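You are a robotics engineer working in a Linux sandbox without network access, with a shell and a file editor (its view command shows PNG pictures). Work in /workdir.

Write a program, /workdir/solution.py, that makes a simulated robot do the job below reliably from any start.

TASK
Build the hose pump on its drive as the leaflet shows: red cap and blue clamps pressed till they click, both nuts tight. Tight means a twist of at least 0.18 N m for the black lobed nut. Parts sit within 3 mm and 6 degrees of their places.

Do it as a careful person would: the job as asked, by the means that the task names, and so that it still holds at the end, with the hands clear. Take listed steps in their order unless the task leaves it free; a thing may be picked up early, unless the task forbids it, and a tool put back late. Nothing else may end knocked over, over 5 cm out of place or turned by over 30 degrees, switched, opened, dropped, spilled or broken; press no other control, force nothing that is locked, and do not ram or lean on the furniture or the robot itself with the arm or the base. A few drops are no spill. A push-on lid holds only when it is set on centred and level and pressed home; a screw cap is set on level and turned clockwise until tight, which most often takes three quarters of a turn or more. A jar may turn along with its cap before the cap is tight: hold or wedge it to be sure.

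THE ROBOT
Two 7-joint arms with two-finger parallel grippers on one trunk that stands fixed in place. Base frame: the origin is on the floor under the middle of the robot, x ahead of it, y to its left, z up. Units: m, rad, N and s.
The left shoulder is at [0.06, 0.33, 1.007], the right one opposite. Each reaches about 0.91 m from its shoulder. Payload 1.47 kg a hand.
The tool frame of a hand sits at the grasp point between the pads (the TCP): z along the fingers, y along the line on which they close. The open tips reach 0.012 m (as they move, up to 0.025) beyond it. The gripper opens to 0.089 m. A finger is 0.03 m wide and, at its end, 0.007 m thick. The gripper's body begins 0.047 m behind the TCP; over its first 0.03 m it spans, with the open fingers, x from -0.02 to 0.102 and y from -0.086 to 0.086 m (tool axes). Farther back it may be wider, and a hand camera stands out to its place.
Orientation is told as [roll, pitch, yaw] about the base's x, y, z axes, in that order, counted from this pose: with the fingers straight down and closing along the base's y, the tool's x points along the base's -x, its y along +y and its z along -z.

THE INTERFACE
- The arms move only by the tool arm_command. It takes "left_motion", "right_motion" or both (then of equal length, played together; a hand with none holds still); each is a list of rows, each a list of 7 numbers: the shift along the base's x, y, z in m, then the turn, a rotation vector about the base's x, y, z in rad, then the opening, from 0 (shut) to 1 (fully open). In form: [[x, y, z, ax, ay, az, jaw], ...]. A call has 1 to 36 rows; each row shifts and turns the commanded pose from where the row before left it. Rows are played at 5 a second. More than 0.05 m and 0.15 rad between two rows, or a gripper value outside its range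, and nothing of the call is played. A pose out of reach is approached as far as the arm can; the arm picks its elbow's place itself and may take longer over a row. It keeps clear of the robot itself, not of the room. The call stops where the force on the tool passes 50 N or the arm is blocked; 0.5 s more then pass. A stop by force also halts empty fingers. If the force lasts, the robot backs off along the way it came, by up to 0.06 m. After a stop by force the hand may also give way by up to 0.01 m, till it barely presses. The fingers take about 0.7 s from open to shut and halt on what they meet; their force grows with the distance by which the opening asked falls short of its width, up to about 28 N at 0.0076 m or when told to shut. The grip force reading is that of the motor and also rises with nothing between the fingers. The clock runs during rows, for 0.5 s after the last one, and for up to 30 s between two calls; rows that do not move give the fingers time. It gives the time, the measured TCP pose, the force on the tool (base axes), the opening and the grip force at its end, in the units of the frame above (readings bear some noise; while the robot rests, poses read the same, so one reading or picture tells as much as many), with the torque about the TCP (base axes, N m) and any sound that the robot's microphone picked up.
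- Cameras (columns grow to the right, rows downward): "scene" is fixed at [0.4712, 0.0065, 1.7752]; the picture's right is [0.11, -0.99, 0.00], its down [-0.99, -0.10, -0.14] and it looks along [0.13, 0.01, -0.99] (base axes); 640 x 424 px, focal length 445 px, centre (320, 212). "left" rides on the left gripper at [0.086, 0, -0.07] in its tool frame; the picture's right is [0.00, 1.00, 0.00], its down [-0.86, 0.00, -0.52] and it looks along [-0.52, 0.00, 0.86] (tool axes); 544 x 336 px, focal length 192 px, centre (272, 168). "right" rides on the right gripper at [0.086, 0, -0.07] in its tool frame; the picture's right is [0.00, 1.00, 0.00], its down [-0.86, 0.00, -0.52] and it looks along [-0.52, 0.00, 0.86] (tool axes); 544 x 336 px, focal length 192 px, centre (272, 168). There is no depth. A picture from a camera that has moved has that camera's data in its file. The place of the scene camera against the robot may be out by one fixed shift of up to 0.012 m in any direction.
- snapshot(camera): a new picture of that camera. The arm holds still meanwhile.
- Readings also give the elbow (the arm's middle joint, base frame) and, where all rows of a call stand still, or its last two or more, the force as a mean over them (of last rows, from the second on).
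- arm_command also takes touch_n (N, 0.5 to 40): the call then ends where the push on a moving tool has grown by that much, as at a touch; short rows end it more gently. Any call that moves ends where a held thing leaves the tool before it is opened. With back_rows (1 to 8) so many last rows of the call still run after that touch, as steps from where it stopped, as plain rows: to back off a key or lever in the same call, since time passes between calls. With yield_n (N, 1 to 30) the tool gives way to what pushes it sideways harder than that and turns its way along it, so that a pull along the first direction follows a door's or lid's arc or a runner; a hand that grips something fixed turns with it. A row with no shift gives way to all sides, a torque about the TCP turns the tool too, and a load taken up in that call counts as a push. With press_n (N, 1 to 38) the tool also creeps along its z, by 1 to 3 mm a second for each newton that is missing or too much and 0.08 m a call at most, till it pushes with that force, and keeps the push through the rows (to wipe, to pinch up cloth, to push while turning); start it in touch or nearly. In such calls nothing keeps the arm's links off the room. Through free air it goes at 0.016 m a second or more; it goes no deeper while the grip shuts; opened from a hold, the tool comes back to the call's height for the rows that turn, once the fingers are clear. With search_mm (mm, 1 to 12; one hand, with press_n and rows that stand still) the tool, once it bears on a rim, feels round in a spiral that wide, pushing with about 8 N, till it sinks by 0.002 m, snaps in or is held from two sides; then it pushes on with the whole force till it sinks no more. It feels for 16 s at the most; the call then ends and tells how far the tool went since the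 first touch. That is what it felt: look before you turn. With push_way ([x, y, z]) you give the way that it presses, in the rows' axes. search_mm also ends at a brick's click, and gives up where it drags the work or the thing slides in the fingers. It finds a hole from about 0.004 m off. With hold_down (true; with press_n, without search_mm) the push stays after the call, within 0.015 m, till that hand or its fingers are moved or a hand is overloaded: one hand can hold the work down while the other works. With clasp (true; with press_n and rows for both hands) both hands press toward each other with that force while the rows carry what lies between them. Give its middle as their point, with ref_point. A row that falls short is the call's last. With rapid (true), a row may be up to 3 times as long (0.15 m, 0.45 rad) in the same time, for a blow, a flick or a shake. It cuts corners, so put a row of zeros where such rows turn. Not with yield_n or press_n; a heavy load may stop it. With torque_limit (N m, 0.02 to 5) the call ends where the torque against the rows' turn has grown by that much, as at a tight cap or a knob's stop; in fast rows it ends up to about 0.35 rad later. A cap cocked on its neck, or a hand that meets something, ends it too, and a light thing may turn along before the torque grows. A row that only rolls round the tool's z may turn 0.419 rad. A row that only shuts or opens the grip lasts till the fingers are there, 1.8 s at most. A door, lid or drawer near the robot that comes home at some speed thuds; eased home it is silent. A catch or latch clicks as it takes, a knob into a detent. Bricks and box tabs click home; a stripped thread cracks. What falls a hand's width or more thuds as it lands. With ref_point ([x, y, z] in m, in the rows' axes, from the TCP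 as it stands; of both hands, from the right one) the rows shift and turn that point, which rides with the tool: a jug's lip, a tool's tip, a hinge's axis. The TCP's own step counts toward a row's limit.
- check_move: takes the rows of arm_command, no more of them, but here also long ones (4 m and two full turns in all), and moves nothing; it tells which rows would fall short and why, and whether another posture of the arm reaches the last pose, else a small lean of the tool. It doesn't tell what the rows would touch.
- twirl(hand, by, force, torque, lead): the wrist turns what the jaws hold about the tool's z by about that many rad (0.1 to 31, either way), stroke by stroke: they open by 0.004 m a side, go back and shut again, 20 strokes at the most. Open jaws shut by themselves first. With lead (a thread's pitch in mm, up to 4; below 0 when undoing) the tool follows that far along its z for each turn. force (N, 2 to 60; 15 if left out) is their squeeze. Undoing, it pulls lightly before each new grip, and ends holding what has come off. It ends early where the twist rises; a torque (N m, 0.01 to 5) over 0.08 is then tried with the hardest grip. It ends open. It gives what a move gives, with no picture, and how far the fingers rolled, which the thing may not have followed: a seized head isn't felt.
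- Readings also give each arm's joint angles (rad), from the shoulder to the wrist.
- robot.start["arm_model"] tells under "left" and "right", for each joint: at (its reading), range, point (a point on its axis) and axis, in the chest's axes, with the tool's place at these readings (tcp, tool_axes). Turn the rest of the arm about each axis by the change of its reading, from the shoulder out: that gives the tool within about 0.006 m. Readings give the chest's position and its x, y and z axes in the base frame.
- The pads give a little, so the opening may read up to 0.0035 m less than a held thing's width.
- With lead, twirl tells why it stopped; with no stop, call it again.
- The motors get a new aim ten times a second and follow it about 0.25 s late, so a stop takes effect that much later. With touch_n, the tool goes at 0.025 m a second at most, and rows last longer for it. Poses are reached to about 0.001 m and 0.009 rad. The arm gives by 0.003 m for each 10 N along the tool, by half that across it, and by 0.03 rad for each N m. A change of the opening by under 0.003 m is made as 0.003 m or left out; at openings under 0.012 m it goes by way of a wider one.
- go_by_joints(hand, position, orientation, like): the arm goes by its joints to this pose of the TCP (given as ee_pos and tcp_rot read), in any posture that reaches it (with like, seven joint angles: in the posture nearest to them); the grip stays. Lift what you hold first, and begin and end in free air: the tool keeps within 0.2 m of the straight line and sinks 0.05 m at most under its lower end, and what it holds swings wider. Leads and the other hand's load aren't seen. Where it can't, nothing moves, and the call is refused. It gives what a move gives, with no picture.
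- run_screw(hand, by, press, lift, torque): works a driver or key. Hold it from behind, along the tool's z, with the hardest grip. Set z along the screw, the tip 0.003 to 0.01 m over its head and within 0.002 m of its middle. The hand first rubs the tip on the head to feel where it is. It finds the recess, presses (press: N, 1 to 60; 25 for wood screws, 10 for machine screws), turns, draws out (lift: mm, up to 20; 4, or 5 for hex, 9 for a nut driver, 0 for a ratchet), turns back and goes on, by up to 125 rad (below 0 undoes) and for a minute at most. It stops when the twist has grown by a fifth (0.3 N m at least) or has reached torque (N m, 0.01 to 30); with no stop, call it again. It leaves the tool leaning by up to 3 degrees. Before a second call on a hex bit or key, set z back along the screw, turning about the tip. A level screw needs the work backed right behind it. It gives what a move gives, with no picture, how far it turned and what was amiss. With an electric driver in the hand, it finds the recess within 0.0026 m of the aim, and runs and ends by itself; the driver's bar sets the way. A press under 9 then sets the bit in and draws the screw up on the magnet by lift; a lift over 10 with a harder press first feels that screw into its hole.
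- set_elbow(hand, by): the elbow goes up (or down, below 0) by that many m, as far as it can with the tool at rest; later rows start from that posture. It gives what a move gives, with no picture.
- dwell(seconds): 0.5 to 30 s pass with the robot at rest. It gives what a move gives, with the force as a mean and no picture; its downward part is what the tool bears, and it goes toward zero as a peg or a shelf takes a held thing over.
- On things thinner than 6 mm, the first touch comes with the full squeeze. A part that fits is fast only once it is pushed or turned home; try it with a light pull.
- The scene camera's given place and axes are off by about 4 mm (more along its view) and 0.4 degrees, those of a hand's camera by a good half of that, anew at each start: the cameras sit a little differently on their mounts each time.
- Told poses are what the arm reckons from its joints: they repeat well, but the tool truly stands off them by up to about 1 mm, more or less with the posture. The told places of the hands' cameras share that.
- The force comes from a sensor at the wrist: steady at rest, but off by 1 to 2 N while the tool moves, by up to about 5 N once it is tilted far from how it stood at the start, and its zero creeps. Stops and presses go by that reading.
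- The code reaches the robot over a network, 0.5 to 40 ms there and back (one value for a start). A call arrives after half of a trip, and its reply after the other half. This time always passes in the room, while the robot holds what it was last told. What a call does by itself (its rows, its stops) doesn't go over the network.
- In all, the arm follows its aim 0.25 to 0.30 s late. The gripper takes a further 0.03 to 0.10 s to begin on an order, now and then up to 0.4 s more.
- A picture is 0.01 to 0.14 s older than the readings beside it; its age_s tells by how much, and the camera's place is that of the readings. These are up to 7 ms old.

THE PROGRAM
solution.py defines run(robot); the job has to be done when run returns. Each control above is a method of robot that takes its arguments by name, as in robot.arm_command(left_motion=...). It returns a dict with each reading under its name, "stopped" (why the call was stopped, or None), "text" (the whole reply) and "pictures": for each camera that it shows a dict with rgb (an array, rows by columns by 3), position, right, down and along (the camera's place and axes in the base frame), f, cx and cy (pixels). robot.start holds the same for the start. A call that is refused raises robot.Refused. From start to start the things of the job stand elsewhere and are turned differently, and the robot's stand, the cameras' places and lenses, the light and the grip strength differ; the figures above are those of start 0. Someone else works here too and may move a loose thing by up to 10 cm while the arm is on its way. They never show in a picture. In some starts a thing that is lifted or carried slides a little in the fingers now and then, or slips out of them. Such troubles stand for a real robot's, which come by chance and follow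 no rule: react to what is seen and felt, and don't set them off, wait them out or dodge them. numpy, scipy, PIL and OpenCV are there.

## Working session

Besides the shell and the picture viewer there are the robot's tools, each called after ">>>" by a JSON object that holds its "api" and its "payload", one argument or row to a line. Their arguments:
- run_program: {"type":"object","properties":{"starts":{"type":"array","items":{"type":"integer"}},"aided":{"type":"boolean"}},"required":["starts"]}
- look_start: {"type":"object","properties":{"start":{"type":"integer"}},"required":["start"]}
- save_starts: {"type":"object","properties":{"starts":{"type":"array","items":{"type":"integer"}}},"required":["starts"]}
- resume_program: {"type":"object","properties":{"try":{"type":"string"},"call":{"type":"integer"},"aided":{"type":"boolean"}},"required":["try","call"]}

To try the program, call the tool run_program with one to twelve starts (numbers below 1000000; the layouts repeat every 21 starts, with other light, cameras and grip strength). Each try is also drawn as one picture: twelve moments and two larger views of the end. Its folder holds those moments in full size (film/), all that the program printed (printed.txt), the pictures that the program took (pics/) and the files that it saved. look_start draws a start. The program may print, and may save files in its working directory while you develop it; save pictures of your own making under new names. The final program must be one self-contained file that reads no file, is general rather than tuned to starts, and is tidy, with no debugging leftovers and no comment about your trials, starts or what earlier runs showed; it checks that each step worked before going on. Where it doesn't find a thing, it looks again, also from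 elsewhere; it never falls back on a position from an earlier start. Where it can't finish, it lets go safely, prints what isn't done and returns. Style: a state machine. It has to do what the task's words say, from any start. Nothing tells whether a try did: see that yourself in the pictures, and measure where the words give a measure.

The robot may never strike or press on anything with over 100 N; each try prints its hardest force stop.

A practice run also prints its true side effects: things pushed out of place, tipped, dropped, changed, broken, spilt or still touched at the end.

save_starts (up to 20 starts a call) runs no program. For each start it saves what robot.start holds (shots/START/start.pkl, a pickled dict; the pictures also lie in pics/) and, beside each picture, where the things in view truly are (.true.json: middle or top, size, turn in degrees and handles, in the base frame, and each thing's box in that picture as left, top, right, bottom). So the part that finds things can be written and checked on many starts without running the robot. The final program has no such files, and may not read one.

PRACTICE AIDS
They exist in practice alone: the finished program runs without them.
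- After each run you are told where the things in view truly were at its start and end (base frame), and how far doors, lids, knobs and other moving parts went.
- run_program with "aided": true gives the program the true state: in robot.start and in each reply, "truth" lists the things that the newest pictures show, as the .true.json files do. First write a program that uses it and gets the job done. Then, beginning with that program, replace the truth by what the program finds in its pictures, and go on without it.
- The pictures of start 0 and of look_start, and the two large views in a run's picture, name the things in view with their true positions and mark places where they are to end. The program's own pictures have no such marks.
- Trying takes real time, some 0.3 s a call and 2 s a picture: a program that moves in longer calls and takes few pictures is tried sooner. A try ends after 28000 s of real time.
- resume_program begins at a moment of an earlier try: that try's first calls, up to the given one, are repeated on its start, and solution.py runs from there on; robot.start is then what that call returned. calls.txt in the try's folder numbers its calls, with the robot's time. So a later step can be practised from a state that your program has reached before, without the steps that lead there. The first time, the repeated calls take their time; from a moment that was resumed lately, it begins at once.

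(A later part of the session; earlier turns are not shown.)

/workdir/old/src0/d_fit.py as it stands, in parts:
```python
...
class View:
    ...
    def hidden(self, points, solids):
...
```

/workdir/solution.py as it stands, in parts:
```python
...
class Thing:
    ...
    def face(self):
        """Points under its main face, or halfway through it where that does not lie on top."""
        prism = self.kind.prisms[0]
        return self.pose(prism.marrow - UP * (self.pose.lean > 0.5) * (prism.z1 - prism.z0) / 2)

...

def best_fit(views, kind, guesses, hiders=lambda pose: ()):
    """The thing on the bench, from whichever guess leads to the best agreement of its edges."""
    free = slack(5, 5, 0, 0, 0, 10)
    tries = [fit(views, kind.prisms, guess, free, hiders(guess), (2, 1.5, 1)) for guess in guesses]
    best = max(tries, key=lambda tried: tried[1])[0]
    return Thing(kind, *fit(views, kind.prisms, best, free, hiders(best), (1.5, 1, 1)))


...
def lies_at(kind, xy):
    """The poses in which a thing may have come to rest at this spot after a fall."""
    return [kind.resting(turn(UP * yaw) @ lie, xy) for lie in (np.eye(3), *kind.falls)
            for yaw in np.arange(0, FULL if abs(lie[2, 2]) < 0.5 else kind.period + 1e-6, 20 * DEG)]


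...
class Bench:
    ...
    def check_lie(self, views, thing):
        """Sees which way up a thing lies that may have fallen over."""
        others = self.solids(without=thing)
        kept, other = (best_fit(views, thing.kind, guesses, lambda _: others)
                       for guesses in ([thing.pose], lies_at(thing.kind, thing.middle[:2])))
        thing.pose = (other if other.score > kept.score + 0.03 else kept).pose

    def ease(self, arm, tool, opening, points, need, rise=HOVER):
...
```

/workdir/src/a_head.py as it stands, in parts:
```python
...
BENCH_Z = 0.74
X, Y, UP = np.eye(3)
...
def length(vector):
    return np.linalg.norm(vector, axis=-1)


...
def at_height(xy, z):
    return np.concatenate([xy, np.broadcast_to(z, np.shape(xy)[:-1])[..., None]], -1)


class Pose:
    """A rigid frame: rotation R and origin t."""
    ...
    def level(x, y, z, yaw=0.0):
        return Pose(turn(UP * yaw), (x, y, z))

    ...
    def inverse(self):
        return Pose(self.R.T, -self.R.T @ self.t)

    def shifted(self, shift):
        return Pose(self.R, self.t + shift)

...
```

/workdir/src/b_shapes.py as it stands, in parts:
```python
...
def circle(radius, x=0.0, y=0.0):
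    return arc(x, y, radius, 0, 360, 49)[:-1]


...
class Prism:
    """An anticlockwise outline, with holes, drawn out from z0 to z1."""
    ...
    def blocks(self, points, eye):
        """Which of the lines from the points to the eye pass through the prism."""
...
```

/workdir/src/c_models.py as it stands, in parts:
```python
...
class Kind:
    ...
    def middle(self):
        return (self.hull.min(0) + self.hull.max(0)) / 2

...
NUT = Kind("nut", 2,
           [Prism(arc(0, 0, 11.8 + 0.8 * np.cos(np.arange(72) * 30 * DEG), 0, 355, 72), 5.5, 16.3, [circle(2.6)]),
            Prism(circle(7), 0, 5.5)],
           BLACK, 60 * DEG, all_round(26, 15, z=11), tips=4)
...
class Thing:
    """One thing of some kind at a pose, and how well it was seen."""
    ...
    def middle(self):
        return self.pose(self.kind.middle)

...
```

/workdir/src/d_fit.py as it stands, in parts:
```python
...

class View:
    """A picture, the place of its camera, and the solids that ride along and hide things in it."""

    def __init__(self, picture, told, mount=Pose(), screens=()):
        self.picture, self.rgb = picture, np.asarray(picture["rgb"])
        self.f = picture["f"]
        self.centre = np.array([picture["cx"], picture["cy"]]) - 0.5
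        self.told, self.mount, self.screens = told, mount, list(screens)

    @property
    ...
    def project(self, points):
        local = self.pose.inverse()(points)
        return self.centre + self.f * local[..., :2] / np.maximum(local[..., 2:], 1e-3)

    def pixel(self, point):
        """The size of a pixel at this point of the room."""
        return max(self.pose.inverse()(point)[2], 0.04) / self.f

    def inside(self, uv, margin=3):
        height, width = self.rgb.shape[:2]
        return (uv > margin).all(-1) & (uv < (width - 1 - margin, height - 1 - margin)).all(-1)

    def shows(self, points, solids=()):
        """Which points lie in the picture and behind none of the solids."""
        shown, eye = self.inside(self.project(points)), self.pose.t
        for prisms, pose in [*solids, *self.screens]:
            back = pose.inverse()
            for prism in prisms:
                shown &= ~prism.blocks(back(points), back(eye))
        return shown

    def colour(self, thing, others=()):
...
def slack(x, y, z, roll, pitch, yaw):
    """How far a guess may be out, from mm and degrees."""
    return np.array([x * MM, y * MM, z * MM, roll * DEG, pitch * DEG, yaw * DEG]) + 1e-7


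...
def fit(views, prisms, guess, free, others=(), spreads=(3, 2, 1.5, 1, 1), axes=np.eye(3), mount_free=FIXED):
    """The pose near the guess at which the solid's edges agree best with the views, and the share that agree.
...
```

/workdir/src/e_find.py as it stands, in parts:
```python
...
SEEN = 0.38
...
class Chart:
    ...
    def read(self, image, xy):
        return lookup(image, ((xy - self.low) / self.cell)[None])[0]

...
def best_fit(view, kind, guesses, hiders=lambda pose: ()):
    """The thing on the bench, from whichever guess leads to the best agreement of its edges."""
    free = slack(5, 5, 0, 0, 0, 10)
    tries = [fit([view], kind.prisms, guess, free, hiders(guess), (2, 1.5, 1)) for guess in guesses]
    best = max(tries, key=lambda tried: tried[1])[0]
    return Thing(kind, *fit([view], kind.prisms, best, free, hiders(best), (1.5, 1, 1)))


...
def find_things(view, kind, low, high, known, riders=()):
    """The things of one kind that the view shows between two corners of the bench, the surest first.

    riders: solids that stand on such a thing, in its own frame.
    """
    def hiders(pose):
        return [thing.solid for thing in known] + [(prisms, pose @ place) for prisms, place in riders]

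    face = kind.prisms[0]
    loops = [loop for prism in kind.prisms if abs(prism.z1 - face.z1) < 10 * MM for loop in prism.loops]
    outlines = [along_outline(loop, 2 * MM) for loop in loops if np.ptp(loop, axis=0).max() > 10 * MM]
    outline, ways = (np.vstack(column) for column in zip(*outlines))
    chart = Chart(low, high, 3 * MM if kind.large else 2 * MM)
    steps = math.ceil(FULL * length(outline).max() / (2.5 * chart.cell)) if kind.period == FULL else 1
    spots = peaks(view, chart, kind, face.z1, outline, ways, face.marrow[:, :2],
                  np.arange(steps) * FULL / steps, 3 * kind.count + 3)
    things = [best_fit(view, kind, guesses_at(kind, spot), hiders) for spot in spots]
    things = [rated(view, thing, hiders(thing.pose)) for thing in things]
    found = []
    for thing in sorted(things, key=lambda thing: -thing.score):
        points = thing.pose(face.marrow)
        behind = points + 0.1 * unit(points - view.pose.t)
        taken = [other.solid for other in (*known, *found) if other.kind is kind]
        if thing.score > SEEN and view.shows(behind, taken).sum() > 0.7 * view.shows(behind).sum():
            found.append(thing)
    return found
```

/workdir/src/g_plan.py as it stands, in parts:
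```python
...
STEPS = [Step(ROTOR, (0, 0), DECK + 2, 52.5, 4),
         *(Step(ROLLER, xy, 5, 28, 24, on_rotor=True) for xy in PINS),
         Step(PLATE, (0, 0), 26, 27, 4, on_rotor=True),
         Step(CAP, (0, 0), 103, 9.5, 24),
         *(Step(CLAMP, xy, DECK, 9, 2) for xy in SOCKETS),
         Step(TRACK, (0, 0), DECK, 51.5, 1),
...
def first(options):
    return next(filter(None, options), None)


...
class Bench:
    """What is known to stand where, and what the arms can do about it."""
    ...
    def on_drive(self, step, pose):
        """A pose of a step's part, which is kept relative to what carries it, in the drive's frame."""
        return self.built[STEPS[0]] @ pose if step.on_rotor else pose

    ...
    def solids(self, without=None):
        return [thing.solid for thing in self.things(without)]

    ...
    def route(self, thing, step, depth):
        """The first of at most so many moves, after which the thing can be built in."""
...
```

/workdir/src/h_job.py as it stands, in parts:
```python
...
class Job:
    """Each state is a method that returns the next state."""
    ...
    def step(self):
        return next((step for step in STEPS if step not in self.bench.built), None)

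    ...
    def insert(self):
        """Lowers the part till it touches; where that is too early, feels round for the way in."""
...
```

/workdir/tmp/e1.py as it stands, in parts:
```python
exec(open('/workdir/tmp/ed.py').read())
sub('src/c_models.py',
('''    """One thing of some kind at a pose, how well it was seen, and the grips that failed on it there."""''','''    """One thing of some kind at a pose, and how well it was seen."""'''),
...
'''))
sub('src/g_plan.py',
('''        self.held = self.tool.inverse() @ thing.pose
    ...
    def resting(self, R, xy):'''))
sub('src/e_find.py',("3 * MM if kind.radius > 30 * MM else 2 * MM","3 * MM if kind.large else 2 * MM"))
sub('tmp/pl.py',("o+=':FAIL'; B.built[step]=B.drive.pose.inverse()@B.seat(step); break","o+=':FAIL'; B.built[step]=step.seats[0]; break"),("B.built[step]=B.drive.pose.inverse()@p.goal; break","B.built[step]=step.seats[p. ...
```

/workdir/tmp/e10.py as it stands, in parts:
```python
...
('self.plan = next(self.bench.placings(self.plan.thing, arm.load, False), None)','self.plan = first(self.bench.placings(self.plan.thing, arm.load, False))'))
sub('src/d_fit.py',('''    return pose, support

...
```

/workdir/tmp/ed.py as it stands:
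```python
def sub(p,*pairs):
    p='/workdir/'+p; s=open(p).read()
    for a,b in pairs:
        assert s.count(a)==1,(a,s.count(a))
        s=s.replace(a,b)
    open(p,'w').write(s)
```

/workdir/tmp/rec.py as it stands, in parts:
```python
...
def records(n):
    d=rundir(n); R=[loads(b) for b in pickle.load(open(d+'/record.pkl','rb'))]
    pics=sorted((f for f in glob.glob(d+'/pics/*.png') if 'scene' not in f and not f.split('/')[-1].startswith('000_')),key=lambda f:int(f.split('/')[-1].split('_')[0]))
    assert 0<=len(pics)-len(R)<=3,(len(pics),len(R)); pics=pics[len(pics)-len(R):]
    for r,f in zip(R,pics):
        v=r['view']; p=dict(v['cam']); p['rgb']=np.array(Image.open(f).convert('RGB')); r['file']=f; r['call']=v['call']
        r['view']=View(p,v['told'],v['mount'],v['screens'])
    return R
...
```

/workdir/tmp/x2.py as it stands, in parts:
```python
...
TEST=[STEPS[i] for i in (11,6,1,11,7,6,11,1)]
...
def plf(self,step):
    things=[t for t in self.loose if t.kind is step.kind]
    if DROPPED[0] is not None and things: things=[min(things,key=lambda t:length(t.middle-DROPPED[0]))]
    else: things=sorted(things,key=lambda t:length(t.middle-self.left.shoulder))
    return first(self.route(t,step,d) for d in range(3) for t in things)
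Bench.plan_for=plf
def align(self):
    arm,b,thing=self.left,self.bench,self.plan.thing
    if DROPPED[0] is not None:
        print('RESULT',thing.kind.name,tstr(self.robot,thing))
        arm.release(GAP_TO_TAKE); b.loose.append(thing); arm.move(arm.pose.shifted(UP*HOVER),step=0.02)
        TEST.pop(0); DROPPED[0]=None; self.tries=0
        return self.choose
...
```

View /workdir/tmp/v.png

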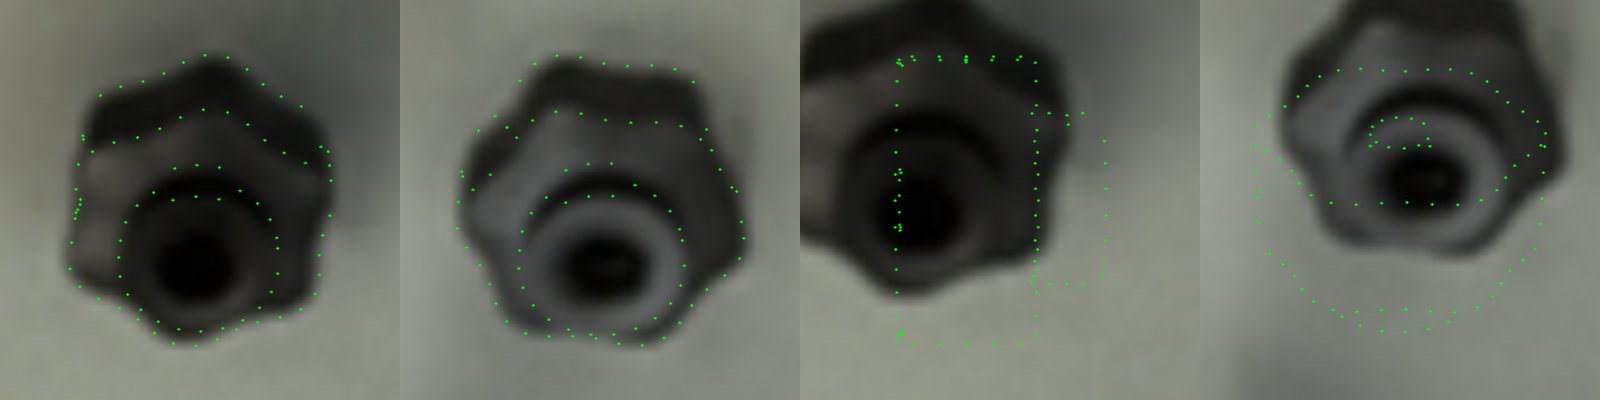

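```bash
cd /workdir; cp -r src old/src6; cat > tmp/q.py <<'E'
exec(open('/workdir/tmp/ed.py').read())
sub('src/d_fit.py',
('''class View:
''','''def hidden(points, eye, solids):
    """Which points lie behind one of the solids."""
    behind = np.zeros(len(points), bool)
    for prisms, pose in solids:
        back = pose.inverse()
        for prism in prisms:
            behind |= prism.blocks(back(points), back(eye))
    return behind


class View:
'''),
('''        shown, eye = self.inside(self.project(points)), self.pose.t
        for prisms, pose in [*solids, *self.screens]:
            back = pose.inverse()
            for prism in prisms:
                shown &= ~prism.blocks(back(points), back(eye))
        return shown
''','''        return self.inside(self.project(points)) & ~hidden(points, self.pose.t, [*solids, *self.screens])
'''))
sub('src/e_find.py',
('''def best_fit(views, kind, guesses, hiders=lambda pose: ()):''','''def best_fit(views, kind, guesses, hiders=lambda pose: (), spreads=(2, 1.5, 1)):'''),
('''hiders(guess), (2, 1.5, 1)) for''','''hiders(guess), spreads) for'''),
('''        if thing.score > SEEN and view.shows(behind, taken).sum() > 0.7 * view.shows(behind).sum():
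''','''        overlap = hidden(at_height(thing.face[:, :2], BENCH_Z), thing.middle + UP, [other.solid for other in known])
        if thing.score > SEEN and view.shows(behind, taken).sum() > 0.7 * view.shows(behind).sum() and overlap.mean() < 0.3:
'''))
sub('src/g_plan.py',
('''        kept, other = (best_fit(views, thing.kind, guesses, lambda _: others)
                       for guesses in ([thing.pose], lies_at(thing.kind, thing.middle[:2])))
        thing.pose = (other if other.score > kept.score + 0.03 else kept).pose
''','''        for spreads in ((6, 4, 3, 2, 1.5, 1), (2, 1.5, 1)):
            kept, other = (best_fit(views, thing.kind, guesses, lambda _: others, spreads)
                           for guesses in ([thing.pose], lies_at(thing.kind, thing.middle[:2])))
            thing.pose = (other if other.score > kept.score + 0.03 else kept).pose
'''))
sub('src/c_models.py',('Prism(circle(7), 0, 5.5)]','Prism(circle(7), 0, 5.5, [circle(2.8)])]'))
sub('tmp/x2.py',
('''Bench.plan_for=plf''','''Bench.plan_for=plf
_ldx=Job.locate_drive
def ldx(self,views):
    TEST.insert(0,STEPS[0])
    try: _ldx(self,views)
    finally: TEST.pop(0)
Job.locate_drive=ldx'''),
('''    return first(self.route(t,step,d) for d in range(3) for t in things)''','''    return first(chain((self.route(t,step,d) for d in range(3) for t in things),map(self.freeing,things)))
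Bench.within_reach=lambda self,drive,limit: True
_seat=Bench.seat
Bench.seat=lambda self,step,index=0: Pose.level(0.6,0.3,BENCH_Z,0.0)@self.on_drive(step,step.seats[index]).shifted(UP*0.1)'''))
E
python tmp/q.py; cat > tmp/t32.py <<'E'
exec(open('/workdir/tmp/rec.py').read())
import time
for run,calls in (((32,207),(31,33)),):
    R=[r for r in records(run) if r['call'] in calls]
    views=[r['view'] for r in R]; th=R[0]['thing']
    b=Bench(None,None); b.loose=[t for t in R[0]['things'] if length(t.middle-th.middle)>0.01]+[th]
    t0=time.time(); b.check_lie(views,th); print(th.up,th.middle,time.time()-t0)
E
python tmp/t32.py; grep -n "lie " runs/032_start20[34]/log.txt | head -20
```

```text
[ 0.1349 -0.9909  0.    ] [0.6972 0.5691 0.7514] 0.8156905174255371
runs/032_start203/log.txt:65:      lie cap [-0. -0.  1.] -> [ 0.96 -0.29  0.  ] TRUE[ 0.8  0.1 -0. ] tilt 88
runs/032_start203/log.txt:68:      lie cap [ 0.95 -0.32  0.  ] -> [ 0.94 -0.35  0.  ] TRUE[ 0.2 -0.3 -0. ] tilt 88
runs/032_start203/log.txt:79:      lie cap [ 0. -1.  0.] -> [-0.02 -1.    0.  ] TRUE[-0.7  0.1 -0. ] tilt 88
runs/032_start203/log.txt:91:      lie cap [-0.  0.  1.] -> [-0.  0.  1.] TRUE[0.7 0.1 0.3] tilt 0
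runs/032_start204/log.txt:24:      lie nut [-0. -0.  1.] -> [-0.  0.  1.] TRUE[ 0.5  0.3 -0.2] tilt 0
runs/032_start204/log.txt:48:      lie cap [ 0. -0.  1.] -> [-0.72 -0.7   0.  ] TRUE[ 0.2 -0.6 -0. ] tilt 89
runs/032_start204/log.txt:51:      lie cap [-0.74 -0.67  0.  ] -> [0.75 0.66 0.  ] TRUE[ 0.  -0.6 -0. ] tilt 89
runs/032_start204/log.txt:54:      lie cap [0.75 0.66 0.  ] -> [0.75 0.66 0.  ] TRUE[ 0.  -0.6 -0. ] tilt 89
runs/032_start204/log.txt:69:      lie cap [0. 0. 1.] -> [-0.2  -0.98  0.  ] TRUE[ 0.6 -0.5 -0. ] tilt 88
runs/032_start204/log.txt:72:      lie cap [-0.19 -0.98  0.  ] -> [0.23 0.97 0.  ] TRUE[ 0.5 -0.6 -0. ] tilt 88
runs/032_start204/log.txt:76:      lie cap [0.21 0.98 0.  ] -> [0.19 0.98 0.  ] TRUE[ 0.5 -0.9 -0. ] tilt 88
runs/032_start204/log.txt:85:      lie cap [0. 0. 1.] -> [0. 0. 1.] TRUE[-0.6 -0.1  6.3] tilt 178
```

```bash
cd /workdir; cat > tmp/t32.py <<'E'
exec(open('/workdir/tmp/rec.py').read())
R=[r for r in records((32,207)) if r['call'] in (31,33)]
views=[r['view'] for r in R]; th=R[0]['thing']
others=[t.solid for t in R[0]['things'] if length(t.middle-th.middle)>0.01]
for fr in (5,8):
  for sp in ((6,4,3,2,1.5,1),(10,7,5,3,2,1.5,1)):
    res=[]
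    for g in lies_at(NUT,th.middle[:2]):
        p2,s2=fit(views,NUT.prisms,g,slack(fr,fr,0,0,0,10),others,sp)
        res.append((round(float(s2),2),np.round(g.R[:,2],1),Thing(NUT,p2).middle))
    res.sort(key=lambda r:-r[0])
    print(fr,sp); [print('   ',r) for r in res[:4]]
print(views[0].pixel(th.middle))
E
python tmp/t32.py
```

```text
5 (6, 4, 3, 2, 1.5, 1)
    (0.3, array([ 0.3, -0.9,  0. ]), array([0.6972, 0.5692, 0.7514]))
    (0.28, array([ 0., -0., -1.]), array([0.6988, 0.5701, 0.7481]))
    (0.28, array([ 0., -0., -1.]), array([0.6986, 0.5689, 0.7482]))
    (0.28, array([ 0., -0., -1.]), array([0.699 , 0.569 , 0.7481]))
5 (10, 7, 5, 3, 2, 1.5, 1)
    (0.63, array([ 0., -0., -1.]), array([0.6988, 0.5726, 0.7482]))
    (0.63, array([ 0., -0., -1.]), array([0.699 , 0.5723, 0.7482]))
    (0.63, array([ 0., -0., -1.]), array([0.6989, 0.5722, 0.7482]))
    (0.44, array([ 0., -0., -1.]), array([0.6983, 0.5721, 0.7482]))
8 (6, 4, 3, 2, 1.5, 1)
    (0.3, array([ 0.3, -0.9,  0. ]), array([0.6972, 0.5692, 0.7514]))
    (0.28, array([ 0., -0., -1.]), array([0.6988, 0.5702, 0.7481]))
    (0.28, array([ 0., -0., -1.]), array([0.6986, 0.5689, 0.7482]))
    (0.28, array([ 0., -0., -1.]), array([0.699 , 0.569 , 0.7481]))
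8 (10, 7, 5, 3, 2, 1.5, 1)
    (0.63, array([ 0., -0., -1.]), array([0.6988, 0.5726, 0.7482]))
    (0.63, array([ 0., -0., -1.]), array([0.699 , 0.5723, 0.7482]))
    (0.63, array([ 0., -0., -1.]), array([0.6989, 0.5722, 0.7482]))
    (0.44, array([ 0., -0., -1.]), array([0.6983, 0.5721, 0.7482]))
0.000825024123981928
```

```bash
cd /workdir; cat > tmp/q.py <<'E'
exec(open('/workdir/tmp/ed.py').read())
sub('src/c_models.py',('Prism(circle(7), 0, 5.5, [circle(2.8)])]','Prism(circle(7), 0, 5.5)]'))
sub('src/g_plan.py',('((6, 4, 3, 2, 1.5, 1), (2, 1.5, 1))','((10, 7, 5, 3, 2, 1.5, 1), (2, 1.5, 1))'))
E
python tmp/q.py; cat > tmp/t32.py <<'E'
exec(open('/workdir/tmp/rec.py').read())
import time
for run in ((32,207),(32,203),(32,204),(32,210)):
    R=[r for r in records(run) if r['state']=='approach']
    for a,c in zip(R,R[1:]):
        if not (c['call']-a['call']<=3 and a['thing'].kind is c['thing'].kind and length(a['thing'].middle-c['thing'].middle)<1e-6): continue
        views=[a['view'],c['view']]; th=a['thing']; u=th.up
        b=Bench(None,None); b.loose=[t for t in a['things'] if length(t.middle-th.middle)>0.01]+[th]
        t0=time.time(); b.check_lie(views,th); 
        s=fit(views,*th.solid,slack(4,4,2,0,0,4),b.solids(without=th),(2,1.5,1,1,1))[1]
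        print(run,a['call'],th.kind.name,np.round(u,2),'->',np.round(th.up,2),th.middle,f'{s:.2f} {time.time()-t0:.1f}s')
E
python tmp/t32.py
```

```text
(32, 207) 11 nut [0. 0. 1.] -> [-0.  0.  1.] [ 0.5283 -0.0942  0.7482] 0.78 1.0s
(32, 207) 31 nut [-0.06  1.   -0.  ] -> [ 0.  0. -1.] [0.6988 0.5726 0.7482] 0.73 1.0s
(32, 203) 11 nut [ 0. -0.  1.] -> [-0.  0.  1.] [0.5561 0.1826 0.7482] 0.75 1.0s
(32, 203) 53 cap [-0.  0.  1.] -> [-0.  0.  1.] [0.6028 0.1723 0.7464] 0.70 0.6s
(32, 203) 72 cap [0. 0. 1.] -> [ 0.96 -0.29  0.  ] [0.63  0.128 0.748] 0.66 0.6s
(32, 203) 76 cap [ 0.95 -0.3   0.  ] -> [ 0.95 -0.32  0.  ] [0.6304 0.1283 0.748 ] 0.66 0.6s
(32, 203) 95 cap [-0. -1.  0.] -> [-0.08 -1.    0.  ] [0.5922 0.1497 0.748 ] 0.57 0.8s
(32, 203) 97 cap [-0. -1.  0.] -> [-0.01 -1.   -0.  ] [0.5924 0.1495 0.748 ] 0.58 0.6s
(32, 203) 115 cap [-0.  0.  1.] -> [-0.  0.  1.] [0.5833 0.1289 0.7467] 0.72 0.6s
(32, 203) 125 roller [-0. -0.  1.] -> [-0.  0.  1.] [0.553  0.2965 0.7497] 0.80 0.6s
(32, 204) 11 nut [0. 0. 1.] -> [-0. -0.  1.] [ 0.5251 -0.0442  0.7482] 0.76 0.9s
(32, 204) 30 nut [-0.  0.  1.] -> [-0.  0.  1.] [0.684  0.3895 0.7482] 0.77 0.9s
(32, 204) 40 cap [0. 0. 1.] -> [-0. -0.  1.] [0.5265 0.1759 0.7464] 0.71 0.6s
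(32, 204) 60 cap [-0.  0.  1.] -> [-0.72 -0.7   0.  ] [0.5319 0.4297 0.748 ] 0.63 0.6s
(32, 204) 64 cap [-0.72 -0.69  0.  ] -> [0.75 0.66 0.  ] [0.5319 0.4295 0.748 ] 0.74 0.6s
(32, 204) 68 cap [0.76 0.65 0.  ] -> [0.75 0.66 0.  ] [0.5319 0.4295 0.748 ] 0.72 0.6s
(32, 204) 85 cap [-0. -0.  1.] -> [-0.21 -0.98  0.  ] [0.6154 0.4246 0.748 ] 0.64 0.6s
(32, 204) 89 cap [-0.2  -0.98  0.  ] -> [0.23 0.97 0.  ] [0.6155 0.4244 0.748 ] 0.69 0.6s
(32, 204) 97 cap [0.23 0.97 0.  ] -> [ 0.19  0.98 -0.  ] [0.6154 0.4247 0.748 ] 0.61 0.6s
(32, 204) 113 cap [-0.  0.  1.] -> [-0.  0.  1.] [0.5306 0.4501 0.7467] 0.77 0.6s
(32, 204) 123 roller [-0.  0.  1.] -> [-0.  0.  1.] [0.5634 0.2182 0.7497] 0.76 0.6s
(32, 210) 11 nut [0. 0. 1.] -> [-0.  0.  1.] [0.5686 0.1031 0.7482] 0.75 0.9s
(32, 210) 53 cap [-0. -0.  1.] -> [-0. -0.  1.] [ 0.6216 -0.0038  0.7464] 0.68 0.6s
(32, 210) 74 cap [-0.  0.  1.] -> [ 0.2  -0.98 -0.  ] [0.6937 0.4492 0.748 ] 0.72 0.6s
(32, 210) 80 cap [ 0.2  -0.98 -0.  ] -> [ 0.16 -0.99 -0.  ] [0.6943 0.4479 0.748 ] 0.62 0.6s
(32, 210) 95 cap [ 0. -0.  1.] -> [ 0. -0.  1.] [0.6897 0.4613 0.7467] 0.77 0.6s
(32, 210) 105 roller [-0.  0.  1.] -> [ 0. -0.  1.] [ 0.54   -0.0158  0.7497] 0.72 0.6s
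```

```bash
cd /workdir; cat > tmp/q.py <<'E'
exec(open('/workdir/tmp/ed.py').read())
sub('src/g_plan.py',
('''        for spreads in ((10, 7, 5, 3, 2, 1.5, 1), (2, 1.5, 1)):
            kept, other = (best_fit(views, thing.kind, guesses, lambda _: others, spreads)
                           for guesses in ([thing.pose], lies_at(thing.kind, thing.middle[:2])))
            thing.pose = (other if other.score > kept.score + 0.03 else kept).pose
''','''        kept, other = (best_fit(views, thing.kind, guesses, lambda _: others, (10, 7, 5, 3, 2, 1.5, 1))
                       for guesses in ([thing.pose], lies_at(thing.kind, thing.middle[:2])))
        thing.pose = (other if other.score > kept.score + 0.03 else kept).pose
'''))
E
python tmp/q.py; python tmp/t32.py | cut -c1-120; cat tmp/x1.py tmp/x2.py > tmp/x12.py; python tmp/build.py --extra tmp/x12.py
```

```text
(32, 207) 11 nut [0. 0. 1.] -> [-0.  0.  1.] [ 0.5283 -0.0942  0.7482] 0.78 0.7s
(32, 207) 31 nut [-0.06  1.   -0.  ] -> [ 0.  0. -1.] [0.6988 0.5726 0.7482] 0.73 0.7s
(32, 203) 11 nut [ 0. -0.  1.] -> [-0.  0.  1.] [0.5561 0.1826 0.7482] 0.75 0.7s
(32, 203) 53 cap [-0.  0.  1.] -> [-0.  0.  1.] [0.6028 0.1723 0.7464] 0.70 0.4s
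(32, 203) 72 cap [0. 0. 1.] -> [ 0.95 -0.3   0.  ] [0.63  0.128 0.748] 0.66 0.4s
(32, 203) 76 cap [ 0.95 -0.3   0.  ] -> [ 0.95 -0.3   0.  ] [0.6301 0.1284 0.748 ] 0.65 0.4s
(32, 203) 95 cap [-0. -1.  0.] -> [-0.05 -1.    0.  ] [0.5911 0.1499 0.748 ] 0.57 0.4s
(32, 203) 97 cap [-0. -1.  0.] -> [-0.01 -1.    0.  ] [0.5924 0.1495 0.748 ] 0.58 0.4s
(32, 203) 115 cap [-0.  0.  1.] -> [-0.  0.  1.] [0.5833 0.1289 0.7467] 0.71 0.4s
(32, 203) 125 roller [-0. -0.  1.] -> [-0.  0.  1.] [0.553  0.2965 0.7497] 0.80 0.5s
(32, 204) 11 nut [0. 0. 1.] -> [-0.  0.  1.] [ 0.5251 -0.0442  0.7482] 0.76 0.7s
(32, 204) 30 nut [-0.  0.  1.] -> [-0.  0.  1.] [0.684  0.3895 0.7482] 0.77 0.7s
(32, 204) 40 cap [0. 0. 1.] -> [-0. -0.  1.] [0.5265 0.1759 0.7464] 0.71 0.4s
(32, 204) 60 cap [-0.  0.  1.] -> [-0.72 -0.7   0.  ] [0.5319 0.4297 0.748 ] 0.63 0.4s
(32, 204) 64 cap [-0.72 -0.69  0.  ] -> [0.75 0.66 0.  ] [0.5319 0.4295 0.748 ] 0.75 0.4s
(32, 204) 68 cap [0.76 0.65 0.  ] -> [0.75 0.66 0.  ] [0.5319 0.4295 0.748 ] 0.72 0.4s
(32, 204) 85 cap [-0. -0.  1.] -> [-0.2  -0.98  0.  ] [0.6154 0.4246 0.748 ] 0.64 0.4s
(32, 204) 89 cap [-0.2  -0.98  0.  ] -> [0.23 0.97 0.  ] [0.6155 0.4245 0.748 ] 0.69 0.4s
(32, 204) 97 cap [0.23 0.97 0.  ] -> [0.19 0.98 0.  ] [0.6154 0.4247 0.748 ] 0.61 0.4s
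(32, 204) 113 cap [-0.  0.  1.] -> [-0.  0.  1.] [0.5305 0.4501 0.7467] 0.77 0.4s
(32, 204) 123 roller [-0.  0.  1.] -> [-0.  0.  1.] [0.5635 0.2182 0.7497] 0.77 0.4s
(32, 210) 11 nut [0. 0. 1.] -> [-0.  0.  1.] [0.5686 0.1031 0.7482] 0.75 0.6s
(32, 210) 53 cap [-0. -0.  1.] -> [-0. -0.  1.] [ 0.6215 -0.0039  0.7464] 0.68 0.4s
(32, 210) 74 cap [-0.  0.  1.] -> [ 0.19 -0.98 -0.  ] [0.6937 0.4492 0.748 ] 0.73 0.4s
(32, 210) 80 cap [ 0.2  -0.98 -0.  ] -> [ 0.16 -0.99 -0.  ] [0.6943 0.4479 0.748 ] 0.62 0.4s
(32, 210) 95 cap [ 0. -0.  1.] -> [ 0. -0.  1.] [0.6897 0.4613 0.7467] 0.75 0.4s
(32, 210) 105 roller [-0.  0.  1.] -> [-0.  0.  1.] [ 0.54   -0.0158  0.7497] 0.72 0.4s
1937 lines
```

>>> {"api": "run_program", "payload": {
  "starts": [207,210,205,208],
  "aided": true
}}

```text
start 207: the program ran to its end; ended at 1249 s after 580 calls; force stops 0; side effects: none; picture: runs/033_start207/film.png
truly, at the start (base frame, m): pump drive middle [0.663, 0.098, 0.796], turned 176.0 degrees; cream pump track middle [0.74, 0.381, 0.758], turned 145.0 degrees; black pump rotor middle [0.566, 0.235, 0.756], turned -122.0 degrees; orange roller middle [0.699, -0.227, 0.75], turned 158.0 degrees; orange roller middle [0.618, -0.035, 0.75], turned 113.0 degrees; orange roller middle [0.583, -0.119, 0.75], turned -138.0 degrees; orange roller middle [0.577, -0.196, 0.75], turned 135.0 degrees; silver rotor plate middle [0.572, 0.392, 0.749], turned 39.0 degrees; clear pump cover middle [0.802, -0.084, 0.754], turned -75.0 degrees; blue tube clamp middle [0.526, 0.022, 0.746], turned 107.0 degrees; black lobed nut middle [0.529, -0.094, 0.748], turned -151.0 degrees; blue tube clamp middle [0.636, -0.156, 0.746], turned 104.0 degrees; black lobed nut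 middle [0.669, -0.339, 0.748], turned -29.0 degrees; red rotor cap middle [0.818, 0.079, 0.747], turned -19.0 degrees
truly, at the end (base frame, m): 
Setback: dropped for the test. / Setback: dropped for the test. / Setback: dropped for the test. / Setback: dropped for the test. / Setback: dropped for the test. / Setback: dropped for the test. / Setback: dropped for the test. / Setback: dropped for the test.
calls 580 sim 1248.7 real 959

start 210: the program ran to its end; ended at 1383 s after 632 calls; force stops 0; side effects: none; picture: runs/033_start210/film.png
truly, at the start (base frame, m): pump drive middle [0.697, 0.117, 0.796], turned -92.0 degrees; cream pump track middle [0.718, 0.319, 0.758], turned 80.0 degrees; black pump rotor middle [0.557, 0.184, 0.756], turned -24.0 degrees; orange roller middle [0.712, -0.026, 0.75], turned -21.0 degrees; orange roller middle [0.575, -0.103, 0.75], turned 171.0 degrees; orange roller middle [0.553, -0.339, 0.75], turned 89.0 degrees; orange roller middle [0.539, -0.017, 0.75], turned 14.0 degrees; silver rotor plate middle [0.566, 0.321, 0.749], turned -64.0 degrees; clear pump cover middle [0.822, -0.11, 0.754], turned 78.0 degrees; blue tube clamp middle [0.696, -0.239, 0.746], turned 123.0 degrees; black lobed nut middle [0.546, -0.198, 0.748], turned -66.0 degrees; blue tube clamp middle [0.564, 0.041, 0.746], turned 18.0 degrees; black lobed nut middle [0.569, 0.102, 0.748], turned 102.0 degrees; red rotor cap middle [0.621, -0.004, 0.747], turned -52.0 degrees
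truly, at the end (base frame, m): 
Setback: dropped for the test. / Setback: dropped for the test. / Setback: dropped for the test. / Setback: the part slipped out of the fingers. / Setback: dropped for the test. / Setback: dropped for the test. / Setback: the part slipped out of the fingers. / Setback: dropped for the test. / Setback: dropped for the test. / Setback: dropped for the test.
calls 632 sim 1383.5 real 1038

start 205: the program ran to its end; ended at 1321 s after 582 calls; force stops 0; side effects: none; picture: runs/033_start205/film.png
truly, at the start (base frame, m): pump drive middle [0.714, 0.028, 0.796], turned -5.0 degrees; cream pump track middle [0.701, 0.22, 0.758], turned 157.0 degrees; black pump rotor middle [0.477, 0.265, 0.756], turned -120.0 degrees; orange roller middle [0.577, 0.191, 0.75], turned 120.0 degrees; orange roller middle [0.57, 0.128, 0.75], turned -10.0 degrees; orange roller middle [0.541, 0.011, 0.75], turned 52.0 degrees; orange roller middle [0.591, -0.346, 0.75], turned 89.0 degrees; silver rotor plate middle [0.534, 0.42, 0.749], turned -135.0 degrees; clear pump cover middle [0.79, -0.129, 0.754], turned 161.0 degrees; blue tube clamp middle [0.637, -0.244, 0.746], turned -88.0 degrees; black lobed nut middle [0.485, 0.073, 0.748], turned 51.0 degrees; blue tube clamp middle [0.673, -0.349, 0.746], turned 62.0 degrees; black lobed nut middle [0.727, -0.246, 0.748], turned -68.0 degrees; red rotor cap middle [0.491, -0.305, 0.747], turned -27.0 degrees
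truly, at the end (base frame, m): 
Setback: dropped for the test. / Setback: no way is found to fetch the nut. / Setback: dropped for the test. / Setback: the fingers met something at the cap. / Setback: dropped for the test. / Setback: dropped for the test. / Setback: dropped for the test. / Setback: dropped for the test. / Setback: dropped for the test. / Setback: dropped for the test.
calls 582 sim 1321.0 real 1013

start 208: the program ran to its end; ended at 1191 s after 556 calls; force stops 0; side effects: none; picture: runs/033_start208/film.png
truly, at the start (base frame, m): pump drive middle [0.72, 0.187, 0.796], turned 9.0 degrees; cream pump track middle [0.747, 0.374, 0.758], turned -133.0 degrees; black pump rotor middle [0.499, 0.162, 0.756], turned -139.0 degrees; orange roller middle [0.572, 0.272, 0.75], turned 18.0 degrees; orange roller middle [0.659, -0.232, 0.75], turned -80.0 degrees; orange roller middle [0.489, -0.059, 0.75], turned 27.0 degrees; orange roller middle [0.46, 0.062, 0.75], turned 71.0 degrees; silver rotor plate middle [0.598, 0.431, 0.749], turned 86.0 degrees; clear pump cover middle [0.713, -0.066, 0.754], turned -97.0 degrees; blue tube clamp middle [0.524, 0.027, 0.746], turned 123.0 degrees; black lobed nut middle [0.584, -0.192, 0.748], turned 156.0 degrees; blue tube clamp middle [0.557, -0.029, 0.746], turned 115.0 degrees; black lobed nut middle [0.657, 0.069, 0.748], turned -133.0 degrees; red rotor cap middle [0.795, 0.003, 0.747], turned 118.0 degrees
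truly, at the end (base frame, m): 
Setback: dropped for the test. / Setback: dropped for the test. / Setback: dropped for the test. / Setback: dropped for the test. / Setback: dropped for the test. / Setback: dropped for the test. / Setback: dropped for the test. / Setback: dropped for the test.
calls 556 sim 1191.3 real 915
```

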